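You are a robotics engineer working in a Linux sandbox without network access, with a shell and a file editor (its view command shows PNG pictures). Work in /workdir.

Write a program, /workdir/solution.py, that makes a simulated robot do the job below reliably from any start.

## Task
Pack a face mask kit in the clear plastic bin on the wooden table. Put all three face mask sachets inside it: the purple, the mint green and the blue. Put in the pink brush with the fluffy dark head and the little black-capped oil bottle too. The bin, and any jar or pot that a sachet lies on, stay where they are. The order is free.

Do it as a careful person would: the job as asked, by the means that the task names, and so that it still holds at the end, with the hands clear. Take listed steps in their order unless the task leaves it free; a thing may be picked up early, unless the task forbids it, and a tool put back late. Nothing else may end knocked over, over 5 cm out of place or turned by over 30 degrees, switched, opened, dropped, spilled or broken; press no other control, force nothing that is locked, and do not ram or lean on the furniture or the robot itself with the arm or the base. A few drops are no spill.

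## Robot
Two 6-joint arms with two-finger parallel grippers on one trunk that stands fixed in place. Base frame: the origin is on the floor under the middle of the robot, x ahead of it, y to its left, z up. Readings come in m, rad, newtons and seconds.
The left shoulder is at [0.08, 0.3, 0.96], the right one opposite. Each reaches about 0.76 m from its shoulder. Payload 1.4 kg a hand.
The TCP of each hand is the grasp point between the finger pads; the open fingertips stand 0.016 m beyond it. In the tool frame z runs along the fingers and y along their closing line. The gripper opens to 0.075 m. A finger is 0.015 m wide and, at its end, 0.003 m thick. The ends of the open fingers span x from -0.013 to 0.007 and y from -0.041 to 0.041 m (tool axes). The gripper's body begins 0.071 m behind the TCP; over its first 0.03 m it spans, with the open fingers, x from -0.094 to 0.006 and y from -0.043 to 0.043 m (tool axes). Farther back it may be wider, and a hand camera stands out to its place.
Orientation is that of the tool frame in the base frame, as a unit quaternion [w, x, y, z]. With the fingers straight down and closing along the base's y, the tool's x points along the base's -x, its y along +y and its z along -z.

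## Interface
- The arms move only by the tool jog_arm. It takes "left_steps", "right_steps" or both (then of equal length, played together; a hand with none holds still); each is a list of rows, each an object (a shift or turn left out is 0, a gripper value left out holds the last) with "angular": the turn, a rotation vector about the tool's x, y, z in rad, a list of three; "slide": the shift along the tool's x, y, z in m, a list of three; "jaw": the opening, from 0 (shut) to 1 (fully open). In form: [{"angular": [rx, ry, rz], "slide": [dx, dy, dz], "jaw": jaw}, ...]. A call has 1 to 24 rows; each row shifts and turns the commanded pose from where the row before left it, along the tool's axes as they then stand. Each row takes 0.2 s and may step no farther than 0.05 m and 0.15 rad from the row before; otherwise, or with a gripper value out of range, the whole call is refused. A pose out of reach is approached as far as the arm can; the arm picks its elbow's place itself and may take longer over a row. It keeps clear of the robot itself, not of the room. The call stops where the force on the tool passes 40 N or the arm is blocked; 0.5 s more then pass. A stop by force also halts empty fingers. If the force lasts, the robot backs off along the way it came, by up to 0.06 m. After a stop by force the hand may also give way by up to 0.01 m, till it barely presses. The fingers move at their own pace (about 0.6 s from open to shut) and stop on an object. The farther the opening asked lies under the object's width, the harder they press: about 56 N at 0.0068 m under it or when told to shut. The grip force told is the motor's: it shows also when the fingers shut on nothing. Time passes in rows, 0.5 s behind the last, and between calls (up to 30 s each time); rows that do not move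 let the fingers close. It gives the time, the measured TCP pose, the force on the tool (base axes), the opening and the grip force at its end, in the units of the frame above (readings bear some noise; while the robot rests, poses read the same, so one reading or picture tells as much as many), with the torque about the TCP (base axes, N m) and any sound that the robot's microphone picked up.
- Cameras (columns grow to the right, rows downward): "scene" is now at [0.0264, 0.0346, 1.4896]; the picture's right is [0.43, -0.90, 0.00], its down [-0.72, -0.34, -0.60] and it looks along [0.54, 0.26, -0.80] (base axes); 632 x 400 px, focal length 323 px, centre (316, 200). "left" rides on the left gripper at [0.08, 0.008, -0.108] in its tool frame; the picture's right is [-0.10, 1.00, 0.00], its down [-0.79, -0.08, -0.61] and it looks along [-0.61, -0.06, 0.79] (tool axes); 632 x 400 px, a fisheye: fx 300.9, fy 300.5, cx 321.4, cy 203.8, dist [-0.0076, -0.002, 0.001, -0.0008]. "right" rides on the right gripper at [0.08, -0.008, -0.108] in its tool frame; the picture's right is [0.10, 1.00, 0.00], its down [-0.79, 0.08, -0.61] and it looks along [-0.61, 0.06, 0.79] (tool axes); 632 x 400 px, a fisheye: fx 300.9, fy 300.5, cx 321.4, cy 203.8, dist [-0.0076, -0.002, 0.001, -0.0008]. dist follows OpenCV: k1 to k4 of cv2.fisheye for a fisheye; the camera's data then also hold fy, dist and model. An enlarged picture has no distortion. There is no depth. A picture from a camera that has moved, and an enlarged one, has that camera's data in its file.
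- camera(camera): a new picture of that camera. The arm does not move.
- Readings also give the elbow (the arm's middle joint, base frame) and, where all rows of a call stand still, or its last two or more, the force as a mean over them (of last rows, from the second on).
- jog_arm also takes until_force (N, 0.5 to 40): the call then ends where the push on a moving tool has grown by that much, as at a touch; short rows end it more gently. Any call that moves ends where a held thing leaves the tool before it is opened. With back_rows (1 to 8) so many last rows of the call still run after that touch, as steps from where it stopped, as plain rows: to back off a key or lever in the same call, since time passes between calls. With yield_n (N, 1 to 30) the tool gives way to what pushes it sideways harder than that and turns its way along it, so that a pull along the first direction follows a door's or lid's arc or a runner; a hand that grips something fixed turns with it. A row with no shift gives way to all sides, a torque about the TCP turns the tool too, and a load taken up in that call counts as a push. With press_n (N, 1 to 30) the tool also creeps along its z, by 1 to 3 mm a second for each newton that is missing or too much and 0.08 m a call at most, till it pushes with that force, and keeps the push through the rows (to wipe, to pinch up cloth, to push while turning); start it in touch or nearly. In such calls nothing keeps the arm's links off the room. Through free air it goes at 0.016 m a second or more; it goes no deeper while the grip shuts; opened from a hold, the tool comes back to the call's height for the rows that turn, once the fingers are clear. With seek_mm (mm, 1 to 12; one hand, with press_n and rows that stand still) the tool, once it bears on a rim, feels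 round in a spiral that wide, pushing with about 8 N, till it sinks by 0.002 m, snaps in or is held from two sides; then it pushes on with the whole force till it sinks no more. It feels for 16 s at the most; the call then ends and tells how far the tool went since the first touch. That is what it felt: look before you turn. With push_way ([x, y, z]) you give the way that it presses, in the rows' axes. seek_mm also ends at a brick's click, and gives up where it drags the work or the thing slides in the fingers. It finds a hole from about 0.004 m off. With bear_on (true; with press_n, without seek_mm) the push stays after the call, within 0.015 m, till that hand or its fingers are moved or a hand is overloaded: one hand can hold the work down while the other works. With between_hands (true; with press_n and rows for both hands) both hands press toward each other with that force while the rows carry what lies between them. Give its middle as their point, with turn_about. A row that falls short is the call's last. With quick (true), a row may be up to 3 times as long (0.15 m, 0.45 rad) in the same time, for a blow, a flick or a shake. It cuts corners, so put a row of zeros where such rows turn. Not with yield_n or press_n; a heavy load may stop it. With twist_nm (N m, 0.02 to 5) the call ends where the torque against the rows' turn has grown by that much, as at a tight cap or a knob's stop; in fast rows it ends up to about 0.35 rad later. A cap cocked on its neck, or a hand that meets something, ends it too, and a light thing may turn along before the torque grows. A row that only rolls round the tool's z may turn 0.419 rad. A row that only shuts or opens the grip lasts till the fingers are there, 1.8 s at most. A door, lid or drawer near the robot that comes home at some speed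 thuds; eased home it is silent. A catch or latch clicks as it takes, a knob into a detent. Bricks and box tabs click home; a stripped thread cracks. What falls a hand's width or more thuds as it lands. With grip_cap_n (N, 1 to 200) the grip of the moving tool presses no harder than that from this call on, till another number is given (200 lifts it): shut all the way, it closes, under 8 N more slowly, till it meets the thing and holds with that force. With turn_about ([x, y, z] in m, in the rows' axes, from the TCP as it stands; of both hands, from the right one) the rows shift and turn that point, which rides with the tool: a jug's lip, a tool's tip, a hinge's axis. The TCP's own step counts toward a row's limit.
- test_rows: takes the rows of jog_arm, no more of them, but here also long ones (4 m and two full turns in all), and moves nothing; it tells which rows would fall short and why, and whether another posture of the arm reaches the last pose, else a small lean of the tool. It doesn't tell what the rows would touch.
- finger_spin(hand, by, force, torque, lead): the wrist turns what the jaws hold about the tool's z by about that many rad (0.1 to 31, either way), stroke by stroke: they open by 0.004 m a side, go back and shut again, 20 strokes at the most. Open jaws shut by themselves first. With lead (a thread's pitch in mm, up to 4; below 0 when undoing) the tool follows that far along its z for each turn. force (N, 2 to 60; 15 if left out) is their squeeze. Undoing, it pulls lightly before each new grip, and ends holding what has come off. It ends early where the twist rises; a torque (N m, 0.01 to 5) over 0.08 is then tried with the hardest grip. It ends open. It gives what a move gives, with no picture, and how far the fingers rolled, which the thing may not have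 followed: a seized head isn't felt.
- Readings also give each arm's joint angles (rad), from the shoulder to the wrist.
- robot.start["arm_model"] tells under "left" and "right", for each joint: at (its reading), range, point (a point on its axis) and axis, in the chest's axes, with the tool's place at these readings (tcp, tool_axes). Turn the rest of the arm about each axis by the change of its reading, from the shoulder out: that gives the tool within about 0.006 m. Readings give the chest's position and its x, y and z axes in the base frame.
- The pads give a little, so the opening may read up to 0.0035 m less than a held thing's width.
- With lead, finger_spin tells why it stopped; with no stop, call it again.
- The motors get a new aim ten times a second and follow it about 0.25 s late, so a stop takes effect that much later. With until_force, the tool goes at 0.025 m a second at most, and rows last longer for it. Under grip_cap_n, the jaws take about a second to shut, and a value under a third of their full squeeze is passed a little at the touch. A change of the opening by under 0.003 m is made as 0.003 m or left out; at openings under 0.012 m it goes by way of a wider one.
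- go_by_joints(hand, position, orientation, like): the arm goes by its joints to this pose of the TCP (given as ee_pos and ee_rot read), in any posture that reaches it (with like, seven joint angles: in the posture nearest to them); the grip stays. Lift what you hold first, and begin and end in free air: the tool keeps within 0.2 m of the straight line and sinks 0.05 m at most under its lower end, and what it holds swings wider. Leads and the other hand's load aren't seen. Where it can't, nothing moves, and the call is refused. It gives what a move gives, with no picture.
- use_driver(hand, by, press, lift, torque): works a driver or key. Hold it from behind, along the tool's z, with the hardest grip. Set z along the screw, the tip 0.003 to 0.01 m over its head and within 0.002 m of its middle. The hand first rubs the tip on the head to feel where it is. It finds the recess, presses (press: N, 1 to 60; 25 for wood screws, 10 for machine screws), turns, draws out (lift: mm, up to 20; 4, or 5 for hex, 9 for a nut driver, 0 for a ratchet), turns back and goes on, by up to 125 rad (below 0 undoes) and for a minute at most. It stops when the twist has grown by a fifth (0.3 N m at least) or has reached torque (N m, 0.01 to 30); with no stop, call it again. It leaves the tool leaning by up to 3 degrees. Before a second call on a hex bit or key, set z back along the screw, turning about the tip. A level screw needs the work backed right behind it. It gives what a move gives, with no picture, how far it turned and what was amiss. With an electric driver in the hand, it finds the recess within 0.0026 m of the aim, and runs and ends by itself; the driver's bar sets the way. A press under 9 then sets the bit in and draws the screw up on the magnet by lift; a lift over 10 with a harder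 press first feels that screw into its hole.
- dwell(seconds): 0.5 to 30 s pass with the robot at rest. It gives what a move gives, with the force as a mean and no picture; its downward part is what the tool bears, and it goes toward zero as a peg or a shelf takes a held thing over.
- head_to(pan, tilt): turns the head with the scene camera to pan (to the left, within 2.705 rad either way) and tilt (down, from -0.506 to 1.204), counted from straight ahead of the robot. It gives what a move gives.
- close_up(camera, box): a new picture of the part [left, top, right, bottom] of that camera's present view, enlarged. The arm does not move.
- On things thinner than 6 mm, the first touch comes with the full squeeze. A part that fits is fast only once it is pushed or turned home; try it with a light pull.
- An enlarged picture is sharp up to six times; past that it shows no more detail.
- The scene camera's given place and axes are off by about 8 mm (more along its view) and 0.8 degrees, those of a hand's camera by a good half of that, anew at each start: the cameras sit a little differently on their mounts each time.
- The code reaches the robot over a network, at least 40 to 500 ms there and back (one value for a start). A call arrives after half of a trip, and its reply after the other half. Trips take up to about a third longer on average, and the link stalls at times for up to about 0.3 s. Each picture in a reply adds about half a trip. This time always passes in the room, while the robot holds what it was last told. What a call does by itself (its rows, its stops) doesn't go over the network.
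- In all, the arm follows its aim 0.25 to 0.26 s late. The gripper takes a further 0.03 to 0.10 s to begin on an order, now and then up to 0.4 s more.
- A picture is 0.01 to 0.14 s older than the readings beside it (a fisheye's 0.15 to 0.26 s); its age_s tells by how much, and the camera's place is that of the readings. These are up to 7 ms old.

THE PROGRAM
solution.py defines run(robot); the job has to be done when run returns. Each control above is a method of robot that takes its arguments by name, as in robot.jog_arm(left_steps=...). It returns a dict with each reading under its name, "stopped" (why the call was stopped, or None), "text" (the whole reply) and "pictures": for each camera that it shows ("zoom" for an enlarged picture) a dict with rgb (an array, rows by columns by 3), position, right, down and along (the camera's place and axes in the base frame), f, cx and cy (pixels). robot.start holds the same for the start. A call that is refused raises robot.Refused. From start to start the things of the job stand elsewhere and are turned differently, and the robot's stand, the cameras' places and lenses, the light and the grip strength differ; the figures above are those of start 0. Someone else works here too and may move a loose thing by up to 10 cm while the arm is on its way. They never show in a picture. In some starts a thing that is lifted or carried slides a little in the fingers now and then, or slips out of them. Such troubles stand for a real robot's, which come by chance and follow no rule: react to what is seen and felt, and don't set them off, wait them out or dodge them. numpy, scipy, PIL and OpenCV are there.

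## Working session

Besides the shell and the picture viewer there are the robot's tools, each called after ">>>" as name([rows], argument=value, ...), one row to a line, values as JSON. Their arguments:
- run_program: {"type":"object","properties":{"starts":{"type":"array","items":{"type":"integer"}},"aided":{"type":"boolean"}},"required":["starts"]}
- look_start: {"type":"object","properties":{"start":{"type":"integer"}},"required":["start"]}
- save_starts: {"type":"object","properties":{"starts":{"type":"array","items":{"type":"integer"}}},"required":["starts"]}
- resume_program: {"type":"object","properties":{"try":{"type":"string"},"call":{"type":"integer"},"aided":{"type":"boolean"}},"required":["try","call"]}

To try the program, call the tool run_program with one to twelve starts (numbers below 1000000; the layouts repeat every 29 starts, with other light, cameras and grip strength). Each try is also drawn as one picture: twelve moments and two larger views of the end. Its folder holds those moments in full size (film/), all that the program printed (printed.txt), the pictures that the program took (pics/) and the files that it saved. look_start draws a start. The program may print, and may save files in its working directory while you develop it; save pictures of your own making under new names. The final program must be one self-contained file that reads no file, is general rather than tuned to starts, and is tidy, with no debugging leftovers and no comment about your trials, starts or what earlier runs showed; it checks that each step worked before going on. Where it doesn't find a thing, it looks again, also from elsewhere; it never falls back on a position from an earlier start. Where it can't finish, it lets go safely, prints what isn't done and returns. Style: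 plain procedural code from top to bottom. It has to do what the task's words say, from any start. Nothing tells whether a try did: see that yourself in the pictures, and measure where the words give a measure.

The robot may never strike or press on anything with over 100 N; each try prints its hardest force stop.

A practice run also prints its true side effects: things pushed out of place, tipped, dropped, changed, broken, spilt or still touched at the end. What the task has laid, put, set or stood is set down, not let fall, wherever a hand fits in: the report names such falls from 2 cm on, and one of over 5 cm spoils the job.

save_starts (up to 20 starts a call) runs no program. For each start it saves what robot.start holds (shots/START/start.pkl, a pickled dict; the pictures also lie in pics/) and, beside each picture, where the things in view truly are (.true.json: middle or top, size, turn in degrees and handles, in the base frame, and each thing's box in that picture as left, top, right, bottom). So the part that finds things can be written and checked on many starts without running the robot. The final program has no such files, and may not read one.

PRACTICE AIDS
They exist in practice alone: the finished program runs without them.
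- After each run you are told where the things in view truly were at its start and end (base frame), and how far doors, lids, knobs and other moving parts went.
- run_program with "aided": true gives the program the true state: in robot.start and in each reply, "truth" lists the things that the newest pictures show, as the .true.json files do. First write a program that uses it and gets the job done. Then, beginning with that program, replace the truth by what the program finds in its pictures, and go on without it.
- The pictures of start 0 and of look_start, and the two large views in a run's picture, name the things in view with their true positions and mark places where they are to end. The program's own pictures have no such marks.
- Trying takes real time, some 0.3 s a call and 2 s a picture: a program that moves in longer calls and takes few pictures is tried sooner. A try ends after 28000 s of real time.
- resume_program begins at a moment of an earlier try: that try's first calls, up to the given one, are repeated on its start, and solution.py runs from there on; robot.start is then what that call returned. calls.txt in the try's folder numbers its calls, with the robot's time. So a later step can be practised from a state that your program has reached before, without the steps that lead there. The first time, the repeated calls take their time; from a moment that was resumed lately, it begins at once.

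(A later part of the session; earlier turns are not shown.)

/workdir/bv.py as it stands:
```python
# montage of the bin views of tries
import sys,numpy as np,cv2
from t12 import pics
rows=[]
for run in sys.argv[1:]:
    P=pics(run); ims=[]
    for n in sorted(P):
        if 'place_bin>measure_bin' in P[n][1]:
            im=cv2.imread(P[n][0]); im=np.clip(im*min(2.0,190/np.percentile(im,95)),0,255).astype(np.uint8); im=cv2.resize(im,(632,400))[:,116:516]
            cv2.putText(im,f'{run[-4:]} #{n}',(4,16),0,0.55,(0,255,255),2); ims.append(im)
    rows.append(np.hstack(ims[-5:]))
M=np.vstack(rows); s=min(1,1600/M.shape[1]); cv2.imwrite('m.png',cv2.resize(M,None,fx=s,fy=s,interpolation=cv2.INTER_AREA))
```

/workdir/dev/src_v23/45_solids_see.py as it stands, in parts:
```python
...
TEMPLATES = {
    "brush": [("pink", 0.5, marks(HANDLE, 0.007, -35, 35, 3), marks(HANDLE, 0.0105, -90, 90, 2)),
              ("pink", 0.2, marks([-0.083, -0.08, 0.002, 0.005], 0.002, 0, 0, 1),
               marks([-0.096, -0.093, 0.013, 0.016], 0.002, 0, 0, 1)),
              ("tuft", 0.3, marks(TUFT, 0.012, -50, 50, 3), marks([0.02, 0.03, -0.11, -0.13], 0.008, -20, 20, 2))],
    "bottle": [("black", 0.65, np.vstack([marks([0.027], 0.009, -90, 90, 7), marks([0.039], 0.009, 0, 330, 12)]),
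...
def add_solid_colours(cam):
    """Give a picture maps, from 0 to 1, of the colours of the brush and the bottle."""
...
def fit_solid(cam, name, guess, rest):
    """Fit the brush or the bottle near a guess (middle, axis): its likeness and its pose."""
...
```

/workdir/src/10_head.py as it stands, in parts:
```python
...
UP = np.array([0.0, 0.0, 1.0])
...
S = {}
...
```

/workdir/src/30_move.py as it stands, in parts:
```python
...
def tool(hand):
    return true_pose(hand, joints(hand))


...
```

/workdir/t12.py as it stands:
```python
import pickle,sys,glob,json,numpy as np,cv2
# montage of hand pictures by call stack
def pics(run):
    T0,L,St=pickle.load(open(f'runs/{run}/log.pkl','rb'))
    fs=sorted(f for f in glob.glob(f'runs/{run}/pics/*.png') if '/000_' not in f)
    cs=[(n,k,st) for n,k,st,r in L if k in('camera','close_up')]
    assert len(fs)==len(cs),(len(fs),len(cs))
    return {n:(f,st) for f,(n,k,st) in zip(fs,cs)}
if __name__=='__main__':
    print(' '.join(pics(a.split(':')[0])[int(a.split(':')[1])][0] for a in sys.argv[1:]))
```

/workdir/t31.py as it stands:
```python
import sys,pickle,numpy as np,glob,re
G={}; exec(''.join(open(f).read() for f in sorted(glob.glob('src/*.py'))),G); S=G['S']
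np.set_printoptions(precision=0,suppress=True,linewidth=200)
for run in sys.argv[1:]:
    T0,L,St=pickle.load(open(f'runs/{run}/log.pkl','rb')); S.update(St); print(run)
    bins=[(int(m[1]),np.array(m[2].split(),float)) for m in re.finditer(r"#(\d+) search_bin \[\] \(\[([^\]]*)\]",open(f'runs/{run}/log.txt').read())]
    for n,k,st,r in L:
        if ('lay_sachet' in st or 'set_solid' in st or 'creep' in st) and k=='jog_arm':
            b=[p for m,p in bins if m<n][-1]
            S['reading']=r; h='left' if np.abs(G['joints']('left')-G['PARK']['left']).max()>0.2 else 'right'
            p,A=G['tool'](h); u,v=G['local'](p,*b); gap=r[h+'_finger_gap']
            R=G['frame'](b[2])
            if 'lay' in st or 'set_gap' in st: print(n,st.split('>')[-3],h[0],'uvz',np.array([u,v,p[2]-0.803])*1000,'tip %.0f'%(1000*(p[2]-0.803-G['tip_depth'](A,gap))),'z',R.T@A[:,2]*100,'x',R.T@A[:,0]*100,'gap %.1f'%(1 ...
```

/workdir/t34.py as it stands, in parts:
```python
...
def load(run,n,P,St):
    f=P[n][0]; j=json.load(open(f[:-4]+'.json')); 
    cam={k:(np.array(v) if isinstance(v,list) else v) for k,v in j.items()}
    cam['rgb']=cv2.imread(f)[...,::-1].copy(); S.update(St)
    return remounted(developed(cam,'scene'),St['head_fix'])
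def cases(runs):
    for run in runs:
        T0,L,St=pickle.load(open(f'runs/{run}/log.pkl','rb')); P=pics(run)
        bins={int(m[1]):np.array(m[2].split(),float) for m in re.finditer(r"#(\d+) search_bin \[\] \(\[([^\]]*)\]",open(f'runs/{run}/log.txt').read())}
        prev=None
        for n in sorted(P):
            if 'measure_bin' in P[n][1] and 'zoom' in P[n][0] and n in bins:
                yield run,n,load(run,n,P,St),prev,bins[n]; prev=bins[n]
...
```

View /workdir/m.png

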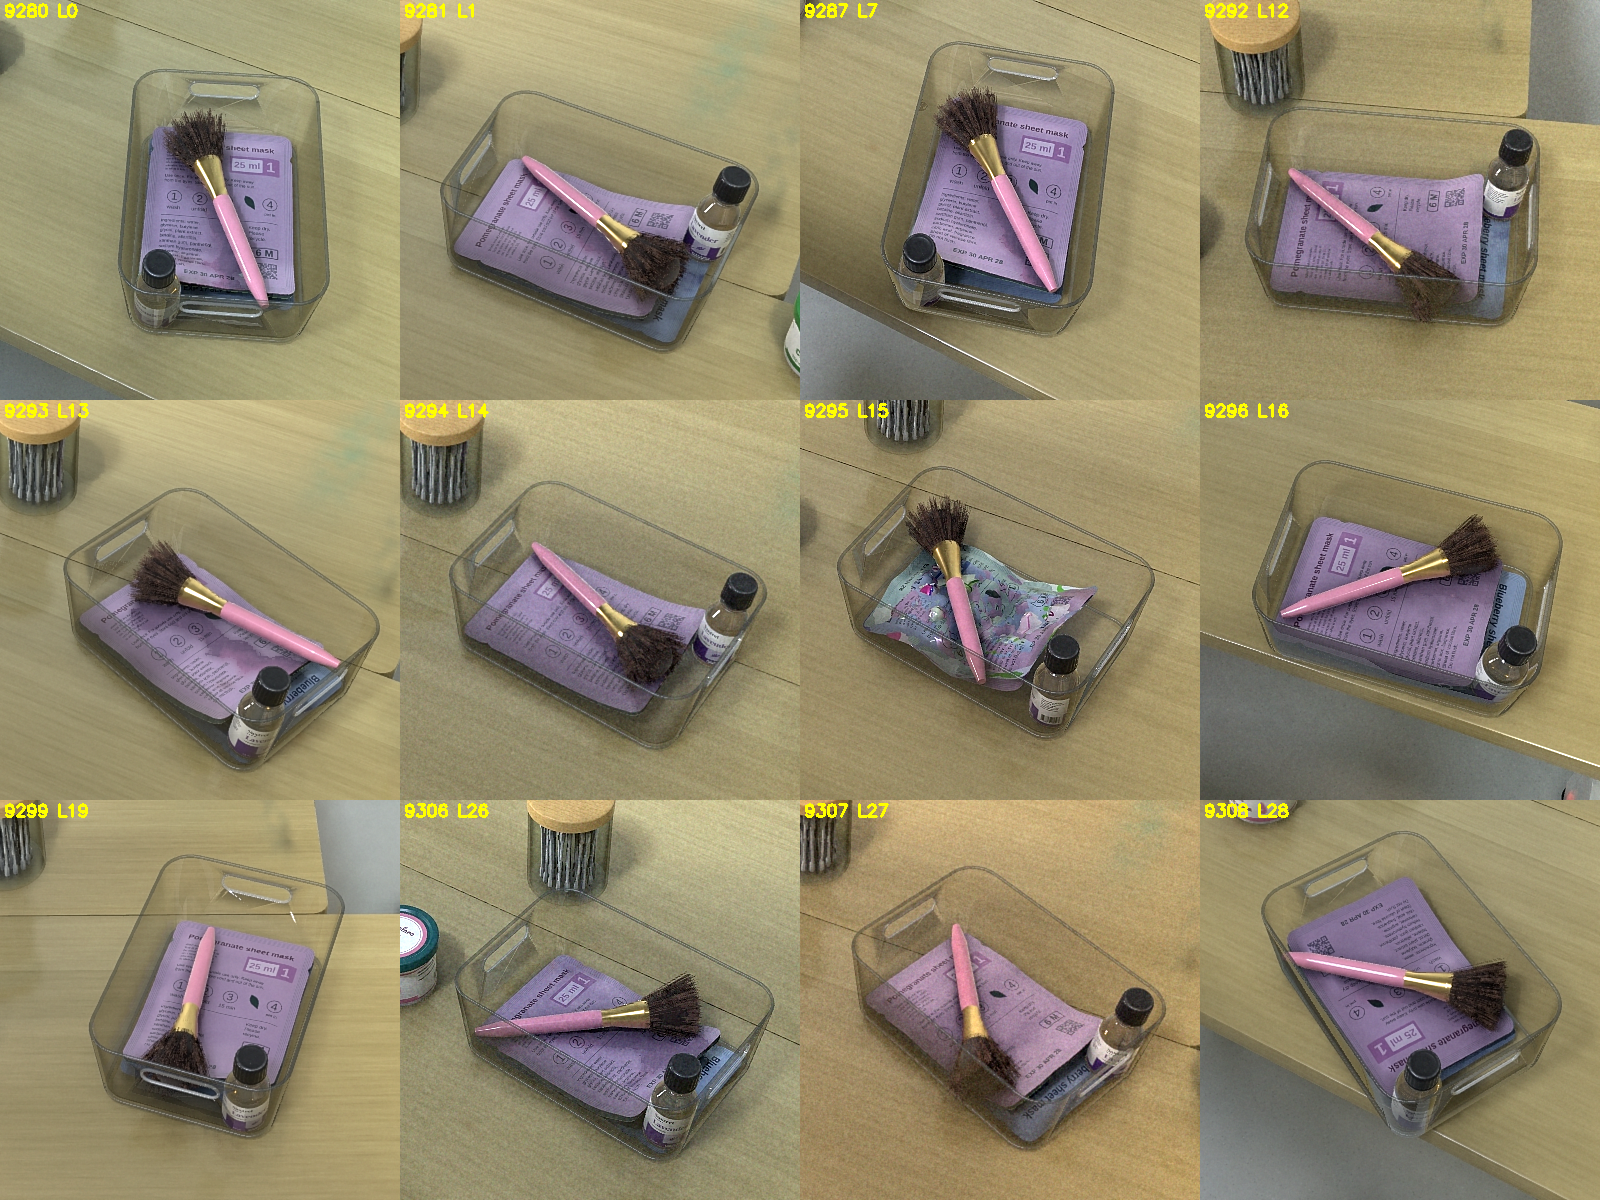

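```bash
cd /workdir; python3 bv.py 027_start9295 027_start9307 027_start9308; for r in 9295 9307 9308 9280; do echo == $r; python3 t31.py 027_start$r | cut -c1-150 | head -40; done
```

```text
== 9295
027_start9295
86 swing l uvz [  2.  31. 250.] tip 233 z [ 23. -58. -78.] x [ 77.  60. -22.] gap 1.9 [-6.  6. -5.] bin [528. 196.  81.]
90 straight l uvz [  0.  32. 183.] tip 167 z [ 23. -56. -79.] x [ 77.  61. -21.] gap 1.9 [ 5. -2.  3.] bin [528. 196.  81.]
91 straight l uvz [ 14.  -0. 137.] tip 120 z [ 54. -27. -80.] x [ 16.  96. -22.] gap 1.9 [-11.   5.  -4.] bin [528. 196.  81.]
92 straight l uvz [-44.  -2.  43.] tip 25 z [ 24. -25. -94.] x [  6.  97. -24.] gap 1.9 [ 2. -0. -1.] bin [528. 196.  81.]
93 straight l uvz [-47.   1.  42.] tip 24 z [ 22. -25. -94.] x [  6.  97. -24.] gap 1.9 [ 6. -3. -0.] bin [528. 196.  81.]
94 straight l uvz [-47.   0.  45.] tip 27 z [ 22. -25. -94.] x [  6.  97. -25.] gap 1.9 [ 1. -1. -3.] bin [528. 196.  81.]
95 lay_sachet l uvz [-47.  -1.  49.] tip 30 z [ 21. -27. -94.] x [  6.  96. -26.] gap 15.8 [-1.  0. -1.] bin [528. 196.  81.]
96 straight l uvz [-51.  -2. 120.] tip 101 z [ 21. -27. -94.] x [  5.  96. -27.] gap 15.8 [ 0.  2. -0.] bin [528. 196.  81.]
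126 set_solid_down l uvz [-75.  42.  75.] tip 58 z [-49. -13. -86.] x [ 84.  22. -50.] gap 31.2 [2. 1. 2.] bin [528. 196.  81.]
142 swing l uvz [  0.  32. 247.] tip 231 z [-22. -58. -78.] x [-77.  59. -23.] gap 1.9 [-7. -0. -4.] bin [528. 196.  81.]
146 straight l uvz [ -1.  31. 189.] tip 172 z [-23. -56. -79.] x [-76.  61. -21.] gap 1.9 [ 1. -0.  2.] bin [528. 196.  81.]
147 straight l uvz [-19.   1. 140.] tip 124 z [-55. -26. -79.] x [-15.  97. -21.] gap 1.9 [-0.  0.  0.] bin [528. 196.  81.]
148 straight l uvz [47. -1. 49.] tip 32 z [-22. -25. -94.] x [ -5.  97. -25.] gap 1.9 [2. 0. 1.] bin [528. 196.  81.]
149 lay_sachet l uvz [47. -1. 48.] tip 29 z [-22. -25. -94.] x [ -5.  97. -25.] gap 16.1 [-2.  0. -0.] bin [528. 196.  81.]
150 straight l uvz [ 50.   3. 102.] tip 83 z [-22. -23. -95.] x [ -6.  97. -22.] gap 16.1 [ 0. -0. -2.] bin [528. 196.  81.]
166 swing l uvz [ 10.  42. 245.] tip 229 z [ 22. -57. -79.] x [ 77.  60. -22.] gap 1.9 [ 2. -2. -1.] bin [527. 196.  81.]
170 straight l uvz [ 12.  42. 187.] tip 171 z [ 23. -57. -79.] x [ 76.  61. -22.] gap 1.9 [ 1. -1.  1.] bin [527. 196.  81.]
171 straight l uvz [ 19.  15. 145.] tip 128 z [ 54. -27. -79.] x [ 15.  96. -22.] gap 1.9 [-2. -0. -1.] bin [527. 196.  81.]
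172 straight l uvz [-42.  11.  60.] tip 43 z [ 41. -27. -87.] x [ 11.  96. -25.] gap 1.9 [-2.  2.  2.] bin [527. 196.  81.]
173 straight l uvz [-46.  14.  54.] tip 37 z [ 39. -26. -88.] x [ 10.  97. -24.] gap 1.9 [-2.  2.  2.] bin [527. 196.  81.]
174 lay_sachet l uvz [-47.  13.  55.] tip 35 z [ 39. -26. -88.] x [ 10.  96. -24.] gap 15.8 [0. 1. 2.] bin [527. 196.  81.]
175 straight l uvz [-52.  18. 103.] tip 82 z [ 39. -25. -89.] x [ 11.  97. -22.] gap 15.8 [-8.  5. -3.] bin [527. 196.  81.]
204 set_solid_down l uvz [-1.  2. 32.] tip 14 z [ 42. -23. -88.] x [-76.  43. -48.] gap 25.0 [1. 1. 2.] bin [528. 196.  81.]
== 9307
027_start9307
85 swing l uvz [ -8.  44. 251.] tip 235 z [  1. -72. -70.] x [-80.  41. -43.] gap 1.9 [-5.  2. -2.] bin [586. 153.  66.]
88 straight l uvz [-12.  43. 184.] tip 168 z [ -2. -71. -71.] x [-80.  44. -41.] gap 1.9 [ 2. -1.  1.] bin [586. 153.  66.]
89 straight l uvz [-23.  15. 139.] tip 123 z [-50. -50. -71.] x [-28.  86. -42.] gap 1.9 [-8.  0. -2.] bin [586. 153.  66.]
90 straight l uvz [48. 17. 39.] tip 22 z [-21. -49. -84.] x [-12.  87. -48.] gap 1.9 [1. 1. 1.] bin [586. 153.  66.]
91 straight l uvz [48. 16. 41.] tip 24 z [-19. -50. -85.] x [-11.  87. -49.] gap 1.9 [ 9. -0.  0.] bin [586. 153.  66.]
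92 straight l uvz [47. 16. 44.] tip 26 z [-19. -50. -84.] x [-11.  87. -49.] gap 1.9 [-5.  1. -2.] bin [586. 153.  66.]
93 lay_sachet l uvz [47. 16. 44.] tip 25 z [-19. -50. -84.] x [-11.  87. -49.] gap 16.0 [ 2. -0. -2.] bin [586. 153.  66.]
94 straight l uvz [ 53.  14. 115.] tip 95 z [-19. -52. -83.] x [-11.  86. -51.] gap 16.0 [-3. -0. -2.] bin [586. 153.  66.]
126 set_solid_down r uvz [-78. -42.  77.] tip 62 z [ 72. -41. -56.] x [-48.  28. -83.] gap 30.6 [-0. -0.  1.] bin [586. 153.  65.]
142 swing l uvz [  2.  34. 249.] tip 233 z [  3. -71. -70.] x [ 81.  43. -40.] gap 1.9 [-1.  1. -1.] bin [587. 151.  66.]
146 straight l uvz [  1.  34. 182.] tip 166 z [  2. -70. -72.] x [ 80.  44. -41.] gap 1.9 [-1.  0.  2.] bin [587. 151.  66.]
147 straight l uvz [ 34.   2. 139.] tip 123 z [ 49. -50. -71.] x [ 29.  86. -41.] gap 1.9 [-8.  4. -2.] bin [587. 151.  66.]
148 straight l uvz [-34.  -1.  58.] tip 40 z [ 21. -50. -84.] x [ 12.  86. -49.] gap 1.9 [-0. -0.  2.] bin [587. 151.  66.]
149 straight l uvz [-34.   2.  48.] tip 30 z [ 20. -50. -85.] x [ 11.  87. -48.] gap 1.9 [-0. -2.  2.] bin [587. 151.  66.]
150 lay_sachet l uvz [-35.   2.  47.] tip 28 z [ 19. -50. -85.] x [ 11.  87. -48.] gap 16.0 [-2.  1.  1.] bin [587. 151.  66.]
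151 straight l uvz [-38.   5.  95.] tip 76 z [ 19. -47. -86.] x [ 11.  88. -46.] gap 16.0 [-1. -0. -3.] bin [587. 151.  66.]
166 swing l uvz [-18.  59. 236.] tip 223 z [ 58. -60. -55.] x [ 62.  77. -17.] gap 1.9 [-6.  5. -3.] bin [586. 151.  67.]
171 straight l uvz [-15.  61. 173.] tip 160 z [ 60. -57. -56.] x [ 61.  78. -14.] gap 1.9 [0. 0. 1.] bin [586. 151.  67.]
172 straight l uvz [  6.  32. 131.] tip 118 z [ 78. -27. -56.] x [ 22.  96. -15.] gap 1.9 [-4.  4. -1.] bin [586. 151.  67.]
173 straight l uvz [-25.  31.  63.] tip 47 z [ 58. -25. -78.] x [ 15.  97. -20.] gap 1.9 [ 3. -2.  0.] bin [586. 151.  67.]
174 straight l uvz [-27.  34.  57.] tip 40 z [ 55. -25. -80.] x [ 14.  97. -20.] gap 1.9 [10. -8. -1.] bin [586. 151.  67.]
175 straight l uvz [-29.  32.  67.] tip 50 z [ 55. -26. -79.] x [ 15.  97. -21.] gap 1.9 [-1.  0. -2.] bin [586. 151.  67.]
176 lay_sachet l uvz [-28.  32.  67.] tip 46 z [ 55. -26. -79.] x [ 14.  97. -21.] gap 16.0 [ 3. -4.  0.] bin [586. 151.  67.]
177 straight l uvz [-33.  32. 121.] tip 101 z [ 55. -27. -79.] x [ 15.  96. -22.] gap 16.0 [ 2. -1.  2.] bin [586. 151.  67.]
209 set_solid_down l uvz [-1. -9. 38.] tip 16 z [  9. -52. -85.] x [-95.  21. -23.] gap 24.8 [-6.  1.  0.] bin [586. 151.  66.]
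== 9308
027_start9308
88 swing l uvz [  4.  33. 240.] tip 224 z [ 24. -56. -79.] x [ 77.  60. -19.] gap 1.9 [ 1.  1. -2.] bin [397. 236.  61.]
90 straight l uvz [  1.  32. 187.] tip 171 z [ 24. -56. -79.] x [ 76.  61. -20.] gap 1.9 [2. 1. 1.] bin [397. 236.  61.]
91 straight l uvz [ 20.   2. 138.] tip 121 z [ 55. -26. -79.] x [ 15.  97. -21.] gap 1.9 [-1.  1.  1.] bin [397. 236.  61.]
92 straight l uvz [-46.  -1.  55.] tip 37 z [ 23. -26. -94.] x [  6.  97. -26.] gap 1.9 [ 0. -2.  2.] bin [397. 236.  61.]
93 straight l uvz [-48.   2.  46.] tip 29 z [ 22. -25. -94.] x [  6.  97. -25.] gap 1.9 [ 1. -1.  2.] bin [397. 236.  61.]
94 lay_sachet l uvz [-48.   3.  44.] tip 25 z [ 21. -25. -95.] x [  6.  97. -24.] gap 15.9 [-2.  1.  1.] bin [397. 236.  61.]
95 straight l uvz [-50.   4. 103.] tip 84 z [ 21. -23. -95.] x [  5.  97. -23.] gap 15.9 [-2.  2. -3.] bin [397. 236.  61.]
122 set_solid_down l uvz [-78.  43.  76.] tip 59 z [ 49. -13. -86.] x [-84.  22. -50.] gap 30.7 [ 0. -1.  1.] bin [397. 235.  61.]
139 swing l uvz [ -1.  29. 248.] tip 231 z [-20. -59. -78.] x [-76.  59. -25.] gap 1.9 [1. 1. 1.] bin [397. 235.  61.]
142 straight l uvz [ -2.  33. 183.] tip 167 z [-23. -56. -79.] x [-77.  60. -21.] gap 1.9 [2. 0. 2.] bin [397. 235.  61.]
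143 straight l uvz [-17.   1. 144.] tip 127 z [-55. -27. -79.] x [-16.  96. -22.] gap 1.9 [-6. -0. -2.] bin [397. 235.  61.]
144 straight l uvz [48. -4. 49.] tip 31 z [-22. -28. -93.] x [ -6.  96. -27.] gap 1.9 [ 4.  1. -0.] bin [397. 235.  61.]
145 straight l uvz [48. -2. 48.] tip 31 z [-22. -27. -94.] x [ -6.  96. -26.] gap 1.9 [ 3.  1. -0.] bin [397. 235.  61.]
146 lay_sachet l uvz [47. -2. 48.] tip 29 z [-22. -26. -94.] x [ -5.  96. -26.] gap 15.9 [ 2.  0. -1.] bin [397. 235.  61.]
147 straight l uvz [ 50.   3. 107.] tip 88 z [-23. -24. -94.] x [ -6.  97. -23.] gap 15.9 [ 0. -0. -3.] bin [397. 235.  61.]
160 swing l uvz [  3.  32. 249.] tip 233 z [-22. -59. -78.] x [-77.  60. -23.] gap 1.9 [-2. -2. -1.] bin [396. 235.  61.]
163 straight l uvz [ -4.  33. 185.] tip 169 z [-23. -57. -79.] x [-76.  61. -21.] gap 1.9 [6. 1. 2.] bin [396. 235.  61.]
164 straight l uvz [-18.   4. 143.] tip 127 z [-54. -27. -80.] x [-16.  96. -21.] gap 1.9 [-9. -0. -3.] bin [396. 235.  61.]
165 straight l uvz [48. -1. 58.] tip 40 z [-23. -27. -93.] x [ -6.  96. -27.] gap 1.9 [0. 0. 1.] bin [396. 235.  61.]
166 straight l uvz [48.  0. 53.] tip 35 z [-21. -26. -94.] x [ -5.  96. -26.] gap 1.9 [0. 2. 1.] bin [396. 235.  61.]
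167 lay_sachet l uvz [48.  1. 53.] tip 33 z [-21. -26. -94.] x [ -6.  96. -26.] gap 15.9 [4. 1. 2.] bin [396. 235.  61.]
168 straight l uvz [ 49.   6. 103.] tip 84 z [-23. -24. -94.] x [ -7.  97. -23.] gap 15.9 [-1. -1. -4.] bin [396. 235.  61.]
202 set_solid_down l uvz [17.  1. 36.] tip 18 z [-20. -16. -97.] x [ 74.  62. -26.] gap 25.5 [ 1. -1.  3.] bin [396. 235.  61.]
== 9280
027_start9280
88 swing l uvz [ 12.  44. 248.] tip 233 z [ 43. -40. -81.] x [68. 73.  1.] gap 1.8 [-5.  2. -4.] bin [467. 169.  22.]
92 straight l uvz [ 11.  42. 182.] tip 167 z [ 42. -38. -82.] x [68. 73.  1.] gap 1.8 [-0.  0.  1.] bin [467. 169.  22.]
93 straight l uvz [ 19.  15. 135.] tip 119 z [ 57.  -0. -82.] x [  0. 100.  -0.] gap 1.8 [-3.  3. -2.] bin [467. 169.  22.]
94 straight l uvz [-46.  14.  49.] tip 33 z [ 24.   1. -97.] x [ -1. 100.   1.] gap 1.8 [-3.  2.  0.] bin [467. 169.  22.]
95 straight l uvz [-47.  13.  48.] tip 31 z [ 22.  -0. -97.] x [ -1. 100.  -1.] gap 1.8 [-1.  0.  2.] bin [467. 169.  22.]
96 lay_sachet l uvz [-47.  13.  48.] tip 30 z [ 22.  -0. -97.] x [ -1. 100.  -1.] gap 15.9 [-1.  0.  1.] bin [467. 169.  22.]
97 straight l uvz [-54.  20. 102.] tip 84 z [ 20.   2. -98.] x [ -0. 100.   2.] gap 15.9 [-0.  1. -3.] bin [467. 169.  22.]
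125 set_solid_down l uvz [-77.  43.  77.] tip 60 z [ 43. -25. -87.] x [-75.  44. -50.] gap 30.6 [-0.  1.  1.] bin [467. 170.  22.]
140 swing l uvz [  2.  32. 245.] tip 229 z [ 44. -39. -81.] x [68. 73.  1.] gap 1.8 [ 3. -0. -1.] bin [467. 169.  22.]
143 straight l uvz [  1.  31. 192.] tip 177 z [ 43. -39. -81.] x [68. 74.  1.] gap 1.8 [-0.  2.  1.] bin [467. 169.  22.]
144 straight l uvz [ 19.   1. 139.] tip 124 z [ 57.  -1. -82.] x [  0. 100.  -1.] gap 1.8 [-3.  3. -1.] bin [467. 169.  22.]
145 straight l uvz [-47.  -3.  53.] tip 36 z [ 24.   1. -97.] x [ -0. 100.   1.] gap 1.8 [-2.  1.  0.] bin [467. 169.  22.]
146 lay_sachet l uvz [-48.  -1.  52.] tip 34 z [ 24.   1. -97.] x [ -1. 100.   1.] gap 15.9 [-5.  3. -0.] bin [467. 169.  22.]
147 straight l uvz [-53.   2. 102.] tip 84 z [ 21.   3. -98.] x [ -1. 100.   3.] gap 15.9 [ 0.  0. -2.] bin [467. 169.  22.]
162 swing l uvz [  3.  30. 249.] tip 234 z [ 42. -41. -81.] x [68. 73. -1.] gap 1.8 [ 6. -3.  2.] bin [468. 170.  22.]
167 straight l uvz [  2.  28. 190.] tip 175 z [ 43. -40. -81.] x [68. 73. -0.] gap 1.8 [ 2. -1.  3.] bin [468. 170.  22.]
168 straight l uvz [ 21.   1. 144.] tip 128 z [ 58.  -0. -82.] x [  1. 100.   0.] gap 1.8 [-2.  3.  0.] bin [468. 170.  22.]
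169 straight l uvz [-48.  -2.  55.] tip 39 z [ 24.   0. -97.] x [  0. 100.   0.] gap 1.8 [-5.  2.  0.] bin [468. 170.  22.]
170 lay_sachet l uvz [-49.  -2.  55.] tip 37 z [ 24.   0. -97.] x [ -0. 100.   0.] gap 15.9 [-2.  1.  0.] bin [468. 170.  22.]
171 straight l uvz [-54.   1. 101.] tip 83 z [ 20.   2. -98.] x [  0. 100.   2.] gap 15.9 [ 0. -1. -2.] bin [468. 170.  22.]
205 set_solid_down l uvz [-4. -2. 35.] tip 17 z [ 25.   8. -97.] x [-91. -33. -26.] gap 25.1 [-0. -0.  1.] bin [468. 170.  22.]
```

View /workdir/m.png

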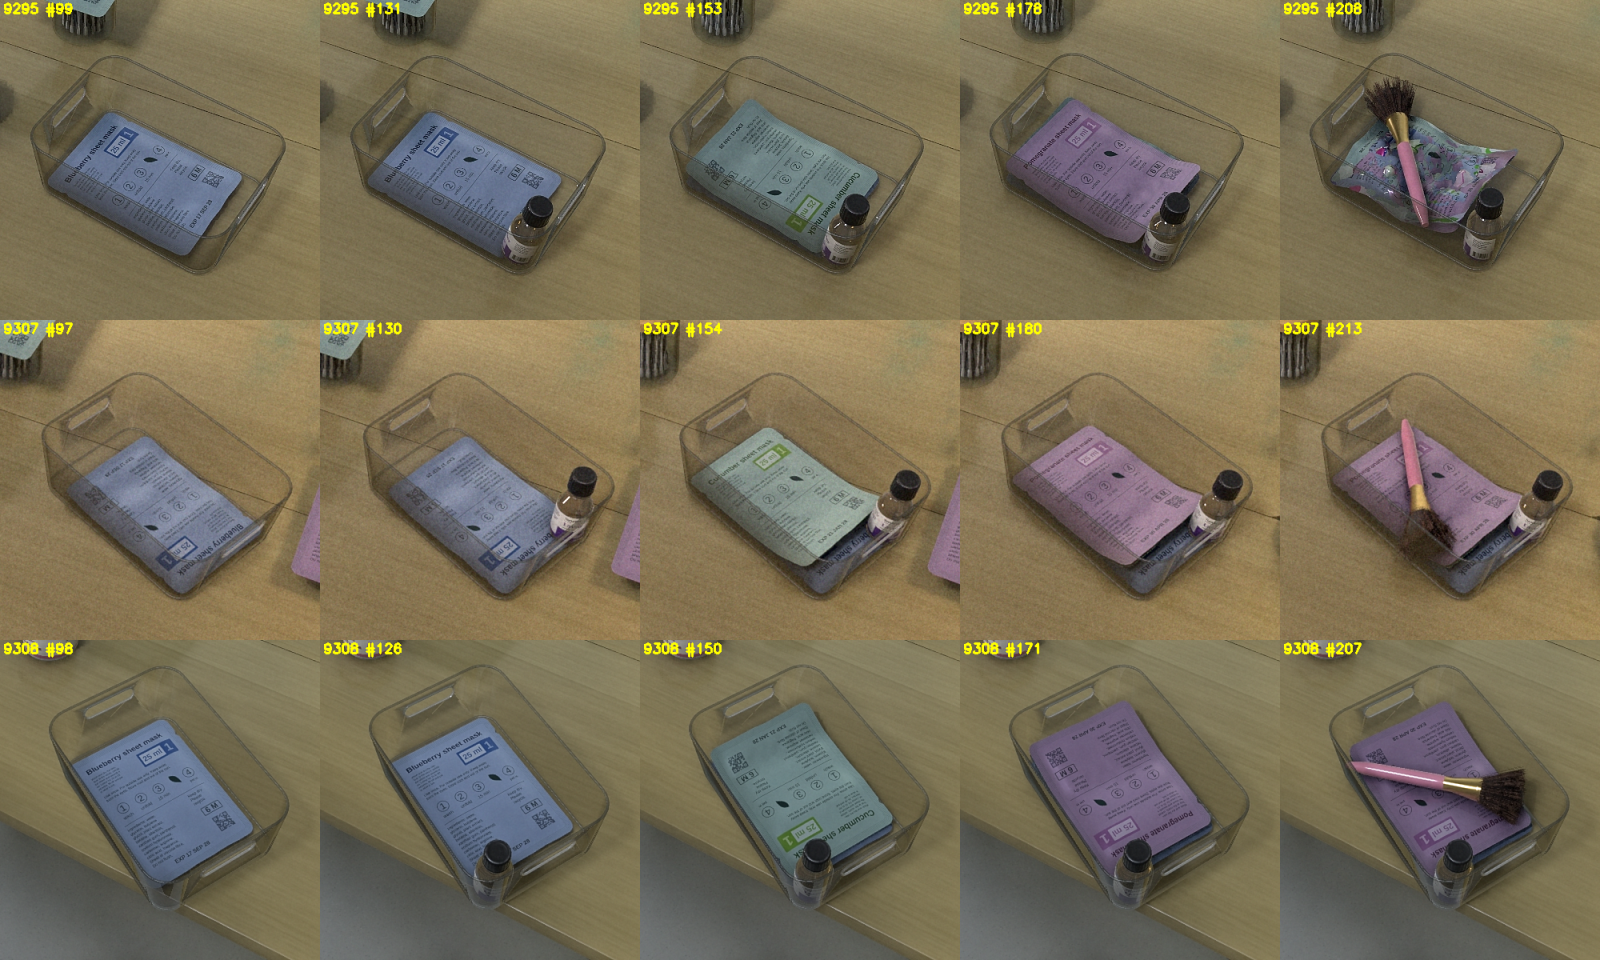

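```bash
cd /workdir; grep -H FAILED runs/02[3457]_*/log.txt | sed 's/runs\///; s/\/log.txt//' | cut -c1-170; echo; grep -v "fit_sachet\|search_bin" runs/027_start9287/log.txt | cut -c1-190 | sed -n 1,60p; cat dev/e29.py 2>/dev/null | head -30; ls dev
```

```text
023_start5950:#209 FAILED no way to take it was found in run>run>pack_kit>move_solid
023_start6010:#120 FAILED the bin is not seen where it was in lay_sachet>check_bin>g>still_there
023_start6010:#148 FAILED the bin is not seen where it was in set_solid_down>check_bin>g>still_there
024_start8701:#141 FAILED stopped in row 12 (left hand): the held thing left the tool; the commanded pose is now the measured one in lay_sachet>straight>follow>jog
024_start8719:#96 FAILED the bin is not seen where it was in set_solid_down>check_bin>g>still_there
024_start8719:#177 FAILED the bin is not seen where it was in lay_sachet>check_bin>g>still_there
024_start8719:#233 FAILED the brush is not seen where it was in g>take_solid>g>still_there
025_start8997:#130 FAILED the bin is not seen where it was in lay_sachet>check_bin>g>still_there
025_start8997:#187 FAILED the bin is not seen where it was in set_solid_down>check_bin>g>still_there
025_start8997:#195 FAILED the bin is not seen where it was in set_solid_down>check_bin>g>still_there
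025_start9002:#71 FAILED the blue sachet is not seen where it was in g>take_sachet>g>still_there
025_start9009:#92 FAILED the bin is not seen where it was in set_solid_down>check_bin>g>still_there
025_start9009:#214 FAILED the brush is not seen where it was in g>take_solid>g>still_there
027_start9299:#190 FAILED the brush is not seen where it was in g>take_solid>g>still_there
027_start9306:#104 FAILED the oil bottle is not seen where it was in g>take_solid>g>still_there

 [0.9906 0.7783 0.9619 0.9861]
 [0.8269 0.5544 0.1347 0.6397]])
 [0.986  0.8996 0.9726 0.9953]
 [0.908  0.6095 0.1498 0.7603]])
#23 see_on_table ['bottle'] (0.95, ([ 0.3678 -0.0002  0.8415], [0. 0. 1.]))
#23 see_on_table ['brush'] (0.9962, ([0.3619 0.4655 0.81  ], [ 0.0793 -0.9968  0.065 ]))
#23 survey [] ()
#47 fit_arm ['left'] 0.6321
#73 fit_arm ['right'] 0.4146
 [0.9913 0.8376 0.965  0.9933]
 [0.9151 0.6421 0.2095 0.7465]])
#76 see_on_table ['bottle'] (0.9553, ([0.3678 0.0003 0.8415], [0. 0. 1.]))
#76 see_on_table ['brush'] (0.9979, ([0.3615 0.4654 0.81  ], [ 0.0757 -0.9971  0.065 ]))
#76 survey [] ()
#76 plan_sachet ['blue'] (1.77, left, (-0.2618, 1, 0.015), (0, 0.3316))
#80 still_there ['blue'] True
#84 take_sachet ['blue', 'left'] {name:blue, grip:(-0.257, 1, 0.01679), lift:([[0.4146 0.4438 0.858 ]
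 [0.4206 0.4437 0.908 ]
 [0.4326 0.4435 1.002 ]], [..])}
#88 still_there ['bin'] True
 [ 0.9913  0.8024  0.9629  0.9338]
 [ 0.8547 -0.0046 -0.32   -0.1256]])
#97 floor_change [] 1.
#97 see_on_table ['bottle'] (0.9558, ([ 0.3681 -0.0001  0.8415], [0. 0. 1.]))
#97 see_on_table ['brush'] (0.9952, ([0.3617 0.4653 0.81  ], [ 0.0776 -0.997   0.065 ]))
#97 survey [] ()
#97 plan_sachet ['mint'] (0.8617, left, (0.5236, -1, 0.015), (0, 0.2269))
#97 plan_sachet ['purple'] (5.207, left, (-0.5236, 1, 0.03), (3.142, 0.4363))
#97 plan_sachet ['mint'] (0.8525, left, (0.5236, -1, 0), (0, 0.2269))
#97 plan_sachet ['purple'] (5.757, left, (0, 1, -0.015), (3.142, 0.3316))
#97 plan_sachet ['mint'] (0.05853, left, (0, 1, 0), (0, 0.2269))
#97 plan_sachet ['purple'] (0.4784, right, (0.2618, -1, -0.015), (3.142, 0.2269))
#97 plan_sachet ['mint'] (0.4784, left, (-0.2618, 1, 0.015), (0, 0.2269))
#97 plan_sachet ['purple'] (0.2099, right, (0.2618, -1, 0), (3.142, 0.2269))
#97 plan_solid ['bottle'] (1.493, left, (0.2618, 1, 0.033))
#101 still_there ['bottle'] True
#106 take_solid ['bottle', 'left'] {name:bottle, grip:(0.2618, 1, 0.033), standing:True, offset:[0.0057 0.     0.0309], gap:0.031, lift:([[0.3682 0.0011 0.8737]
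 [0.3682 0.0011 0.9987]], [[[-0.25    0.9659  0.067 ]
  [ 0.933   0.2588 -0.25  ]
  [-0.2588  0.     -0.9659]]

 [[-0.25    0.9659  0.067 ]
  [ 0.933   0.2588 -0.25  ]
  [-0.2588  0.     -0.9659]]])}
#110 still_there ['bin'] True
 [ 0.9858  0.8597  0.9675  0.9193]
 [ 0.8476  0.1515 -0.3895 -0.0154]])
#125 see_on_table ['bottle'] (0.7236, ([0.3457 0.1926 0.816 ], [-0.991  -0.1341  0.    ]))
#126 see_on_table ['bottle'] (0.6386, ([0.3463 0.191  0.816 ], [-0.9952 -0.0974  0.    ]))
#126 see_in_bin ['bottle'] (0.5093, ([0.3407 0.1754 0.8226], [-0.9418  0.3362  0.    ]))
#126 see_on_table ['brush'] (0.9925, ([0.3618 0.4656 0.81  ], [ 0.0782 -0.9969  0.065 ]))
#129 see_on_table ['bottle'] (0.7339, ([0.3463 0.1937 0.816 ], [-0.9999 -0.015   0.    ]))
#130 see_on_table ['bottle'] (0.6511, ([0.3459 0.193  0.816 ], [-1.      0.0067  0.    ]))
#130 see_in_bin ['bottle'] (0.5093, ([0.3407 0.1754 0.8226], [-0.9418  0.3362  0.    ]))
#133 see_on_table ['bottle'] (0.4835, ([0.6776 0.3632 0.816 ], [-0.9576 -0.2881  0.    ]))
#133 see_in_bin ['bottle'] (0.5093, ([0.3407 0.1754 0.8226], [-0.9418  0.3362  0.    ]))
#136 see_on_table ['bottle'] (0.7581, ([0.3478 0.1931 0.816 ], [-0.9912 -0.1325  0.    ]))
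#137 see_on_table ['bottle'] (0.6907, ([0.3483 0.1914 0.816 ], [-0.993  -0.1184  0.    ]))
#137 see_in_bin ['bottle'] (0.5093, ([0.3407 0.1754 0.8226], [-0.9418  0.3362  0.    ]))
#140 see_on_table ['bottle'] (0.5185, ([0.6642 0.3812 0.816 ], [-0.3498 -0.9368  0.    ]))
base.py
data.py
e1.py
e2.py
e20.py
e20.tpl
e21.py
e21.tpl
e3.py
e3.tmpl
e30.py
layouts.py
newbin.py
old_solids_see.py
src_v16
src_v19
src_v23
vis0.py
wrap.py
```

```bash
cd /workdir; grep -E "^#.*(see_in_bin|survey|plan_sachet|FAILED)" runs/027_start9287/log.txt | sed -n 12,60p | cut -c1-150; grep -h "see_in_bin \['bottle" runs/02[57]_*/log.txt | awk '{print $4, $(NF-1),$NF}' | sort | uniq | head -40 | tr '\n' ' '; python3 bv.py 027_start9287; cat dev/e21.py | head -30
```

```text
#97 plan_sachet ['purple'] (0.2099, right, (0.2618, -1, 0), (3.142, 0.2269))
#126 see_in_bin ['bottle'] (0.5093, ([0.3407 0.1754 0.8226], [-0.9418  0.3362  0.    ]))
#130 see_in_bin ['bottle'] (0.5093, ([0.3407 0.1754 0.8226], [-0.9418  0.3362  0.    ]))
#133 see_in_bin ['bottle'] (0.5093, ([0.3407 0.1754 0.8226], [-0.9418  0.3362  0.    ]))
#137 see_in_bin ['bottle'] (0.5093, ([0.3407 0.1754 0.8226], [-0.9418  0.3362  0.    ]))
#141 see_in_bin ['bottle'] (0.5093, ([0.3407 0.1754 0.8226], [-0.9418  0.3362  0.    ]))
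#141 survey [] (bottle)
#141 plan_sachet ['mint'] (0.5385, left, (0, 1, 0), (0, 0.2269))
#165 see_in_bin ['bottle'] (0.5157, ([0.3436 0.1899 0.8226], [-0.9947 -0.1031  0.    ]))
#169 see_in_bin ['bottle'] (0.5571, ([0.3326 0.1632 0.8262], [-0.7471  0.6647  0.    ]))
#172 see_in_bin ['bottle'] (0.5571, ([0.3326 0.1632 0.8262], [-0.7471  0.6647  0.    ]))
#176 see_in_bin ['bottle'] (0.5571, ([0.3326 0.1632 0.8262], [-0.7471  0.6647  0.    ]))
#179 see_in_bin ['bottle'] (0.5571, ([0.3326 0.1632 0.8262], [-0.7471  0.6647  0.    ]))
#179 survey [] (bottle)
#179 plan_sachet ['purple'] (0.6784, right, (0.2618, -1, 0), (3.142, 0.2269))
#202 see_in_bin ['bottle'] (0.5646, ([0.3454 0.1591 0.8262], [-0.9836 -0.1804  0.    ]))
#206 see_in_bin ['bottle'] (0.5457, ([0.2936 0.1856 0.8298], [ 0.4986 -0.8669  0.    ]))
#209 see_in_bin ['bottle'] (0.5457, ([0.2936 0.1856 0.8298], [ 0.4986 -0.8669  0.    ]))
#212 see_in_bin ['bottle'] (0.5457, ([0.2936 0.1856 0.8298], [ 0.4986 -0.8669  0.    ]))
#216 see_in_bin ['bottle'] (0.5457, ([0.2936 0.1856 0.8298], [ 0.4986 -0.8669  0.    ]))
#216 survey [] (bottle)
#247 see_in_bin ['bottle'] (0.6456, ([0.3434 0.193  0.8298], [-0.9831 -0.1831  0.    ]))
#247 see_in_bin ['brush'] (0.9988, ([0.3909 0.1571 0.8238], [0.6366 0.7712 0.065 ]))
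#247 survey [] ()
(0.5093, 0. ])) (0.5157, 0. ])) (0.5457, 0. ])) (0.5571, 0. ])) (0.5646, 0. ])) (0.6255, 0. ])) (0.6456, 0. ])) (0.6615, 0. ])) (0.6666, 0. ])) (0.6818, 0. ])) (0.6876, 0. ])) (0.7001, 0. 1.])) (0.7014, 0. 1.])) (0.708, 0. ])) (0.7695, 0. 1.])) (0.7797, 0. 1.])) (0.7865, 0. 1.])) (0.789, 0. 1.])) (0.8093, 0. 1.])) (0.8144, 0. 1.])) (0.815, 0. 1.])) (0.8174, 0. 1.])) (0.8671, 0. 1.])) (0.8727, 0. 1.])) (0.8747, 0. 1.])) (0.8765, 0. 1.])) (0.9231, 0. 1.])) (0.927, 0. 1.])) HAND='left'; TARGET=0.8602
def run(robot):
    restore(robot, {"bin": np.array([0.4,0.237,0.0])})
    hand=HAND; zs=[]
    for _ in range(25):
        tcp, axes = tool(hand); left=tcp[2]-TARGET; zs.append(round(1000*left,1))
        if left<0.0007: break
        jog(hand, [{"slide": (-np.clip(0.4*left,0.0012,0.005) * axes[2]).tolist()}])
    set_gap(hand, 0.046)
    tcp, axes = tool(hand)
    straight(hand, tcp+0.1*UP, axes, 0.07)
    S["robot"].dwell(seconds=2); S["robot"].camera(camera=hand)
    print(zs)
```

View /workdir/m.png

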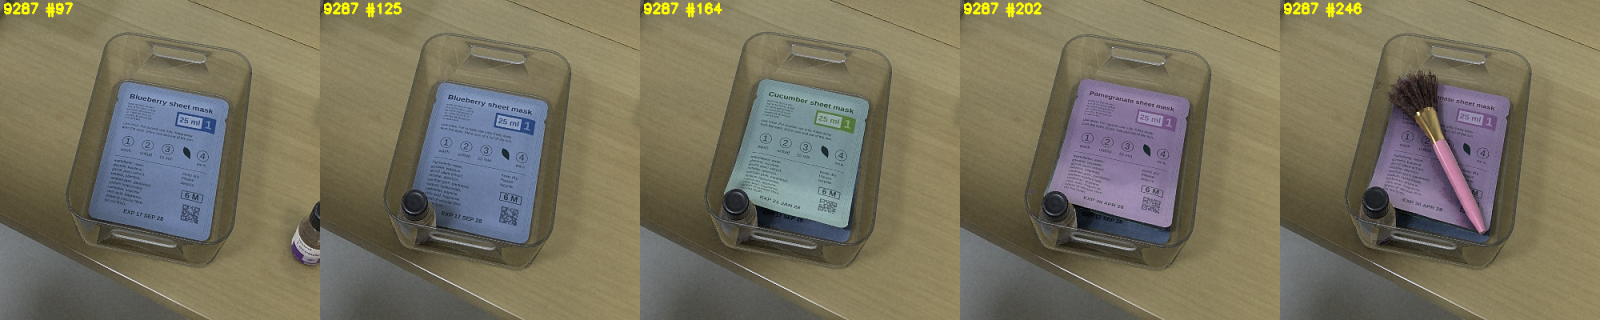

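```bash
cd /workdir; cat > t41.py <<'EOF'
import os
from t34 import *
np.set_printoptions(precision=2,suppress=True,linewidth=200)
T=dict(TEMPLATES)
for r in sorted(glob.glob('runs/02[457]_start*')):
    run=os.path.basename(r); T0,L,St=pickle.load(open(f'{r}/log.pkl','rb')); P=pics(run)
    log=open(f'{r}/log.txt').read()
    ns=[n for n in sorted(P) if 'measure_bin' in P[n][1] and 'zoom' in P[n][0]]
    m=re.search(r"#(\d+) see_in_bin \['bottle'\] \(([\d.]+), \(\[[^\]]*\], \[([^\]]*)\]",log); n1=int(m[1])
    after=max(n for n in ns if n<=n1); take=int(re.search(r"#(\d+) take_solid \['bottle",log)[1]); before=max(n for n in ns if n<take)
    rel=[l for l in L if l[0]<=after and l[0]>take and l[2].endswith('set_solid_down>set_gap>jog')][-1]
    hand=re.search(r"take_solid \['bottle', '(\w+)'",log)[1]
    S.update(St); S['reading']=rel[3]; tcp,axes=tool(hand); mid=np.r_[tcp[:2]-0.003*axes[:2,0],0.845]
    out=[]
    for n in (after,before):
        cam=load(run,n,P,St); add_solid_colours(cam)
        for part in (T['bottle'],T['bottle'][:1]):
            TEMPLATES['bottle']=part
            sc,(p,a)=fit_solid(cam,'bottle',(mid,UP),0.8066); out+=[sc]
            if n==after: out+=list((p-mid)[:2]*1e3)
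    print(run,m[2],m[3].split()[-1],np.array(out))
EOF
python3 t41.py
```

```text
024_start8700 0.7591 1. [ 0.77 -4.   -4.    0.62 -5.11 -4.56  0.09  0.  ]
024_start8701 0.7604 1. [ 0.8  -9.33  0.11  0.61 -9.86 -0.09  0.03  0.  ]
024_start8704 0.9318 1. [  0.96  -8.67  -2.33   0.64 -10.    -2.5    0.01   0.  ]
024_start8719 0.7781 1. [  0.81  -9.4   -0.2    0.64 -11.33  -0.33   0.05   0.  ]
025_start8990 0.7001 1. [ 0.7  -2.57 -1.29  0.61 -3.5  -1.5   0.1   0.  ]
025_start8991 0.8747 1. [ 0.88 -1.83  1.67  0.64 -3.39  1.33  0.23  0.  ]
025_start8994 0.8671 1. [ 0.87 -0.33  1.67  0.64 -1.    1.5   0.01  0.  ]
025_start8997 0.7014 1. [ 0.69 -4.83 -0.67  0.62 -5.33 -0.67  0.07  0.  ]
025_start9000 0.6255 0. [  0.43 -16.    -3.5    0.53 -16.    -3.5    0.18   0.  ]
025_start9002 0.927 1. [ 0.95 -0.83  6.17  0.65 -1.33  6.08  0.26  0.  ]
025_start9003 0.8093 1. [ 0.82 -6.   -2.    0.63 -6.33 -2.33  0.    0.  ]
025_start9004 0.7797 1. [  0.85 -12.67  -0.67   0.58 -13.9   -1.2    0.03   0.  ]
025_start9009 0.7865 1. [ 0.83  2.67  3.67  0.64  1.29  3.57 -0.    0.  ]
025_start9013 0.6818 0. [ 0.62 -7.33  6.33  0.63 -9.33  7.33  0.14  0.  ]
025_start9015 0.8144 1. [ 0.89 -2.62 -5.25  0.64 -4.   -5.5   0.11  0.  ]
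025_start9017 0.8765 1. [ 0.94  4.29 -1.57  0.63  3.5  -1.12  0.1   0.  ]
027_start9280 0.6666 0. [  0.51 -12.    -2.     0.55 -12.    -2.     0.17   0.  ]
027_start9281 0.8727 1. [ 0.88 -4.    4.    0.65 -5.2   3.6   0.23  0.  ]
027_start9287 0.5093 0. [  0.4  -11.    -3.     0.44 -11.67  -3.33   0.16   0.  ]
027_start9292 0.9231 1. [ 0.91 -0.7  -1.2   0.65 -1.77 -1.18  0.25  0.  ]
027_start9293 0.8174 1. [0.68 1.83 0.83 0.64 0.92 1.58 0.09 0.  ]
027_start9294 0.7695 1. [ 0.84 -8.33  2.67  0.63 -8.71  3.57  0.1   0.  ]
027_start9295 0.6876 0. [ 0.57 -4.8  -8.6   0.63 -6.   -9.    0.14  0.08]
027_start9296 0.815 1. [ 0.71 -0.5   2.    0.6  -1.    2.    0.17  0.  ]
027_start9299 0.6615 0. [  0.66 -15.5    1.     0.62 -15.     1.     0.21   0.  ]
027_start9306 0.789 1. [ 0.7   0.    3.25  0.64 -0.27  1.95  0.11  0.  ]
027_start9307 0.8727 1. [ 0.72 -1.12 -1.13  0.61 -3.   -1.5   0.18  0.  ]
027_start9308 0.708 0. [ 0.59 -7.   -8.71  0.55 -7.   -9.    0.3   0.  ]
```

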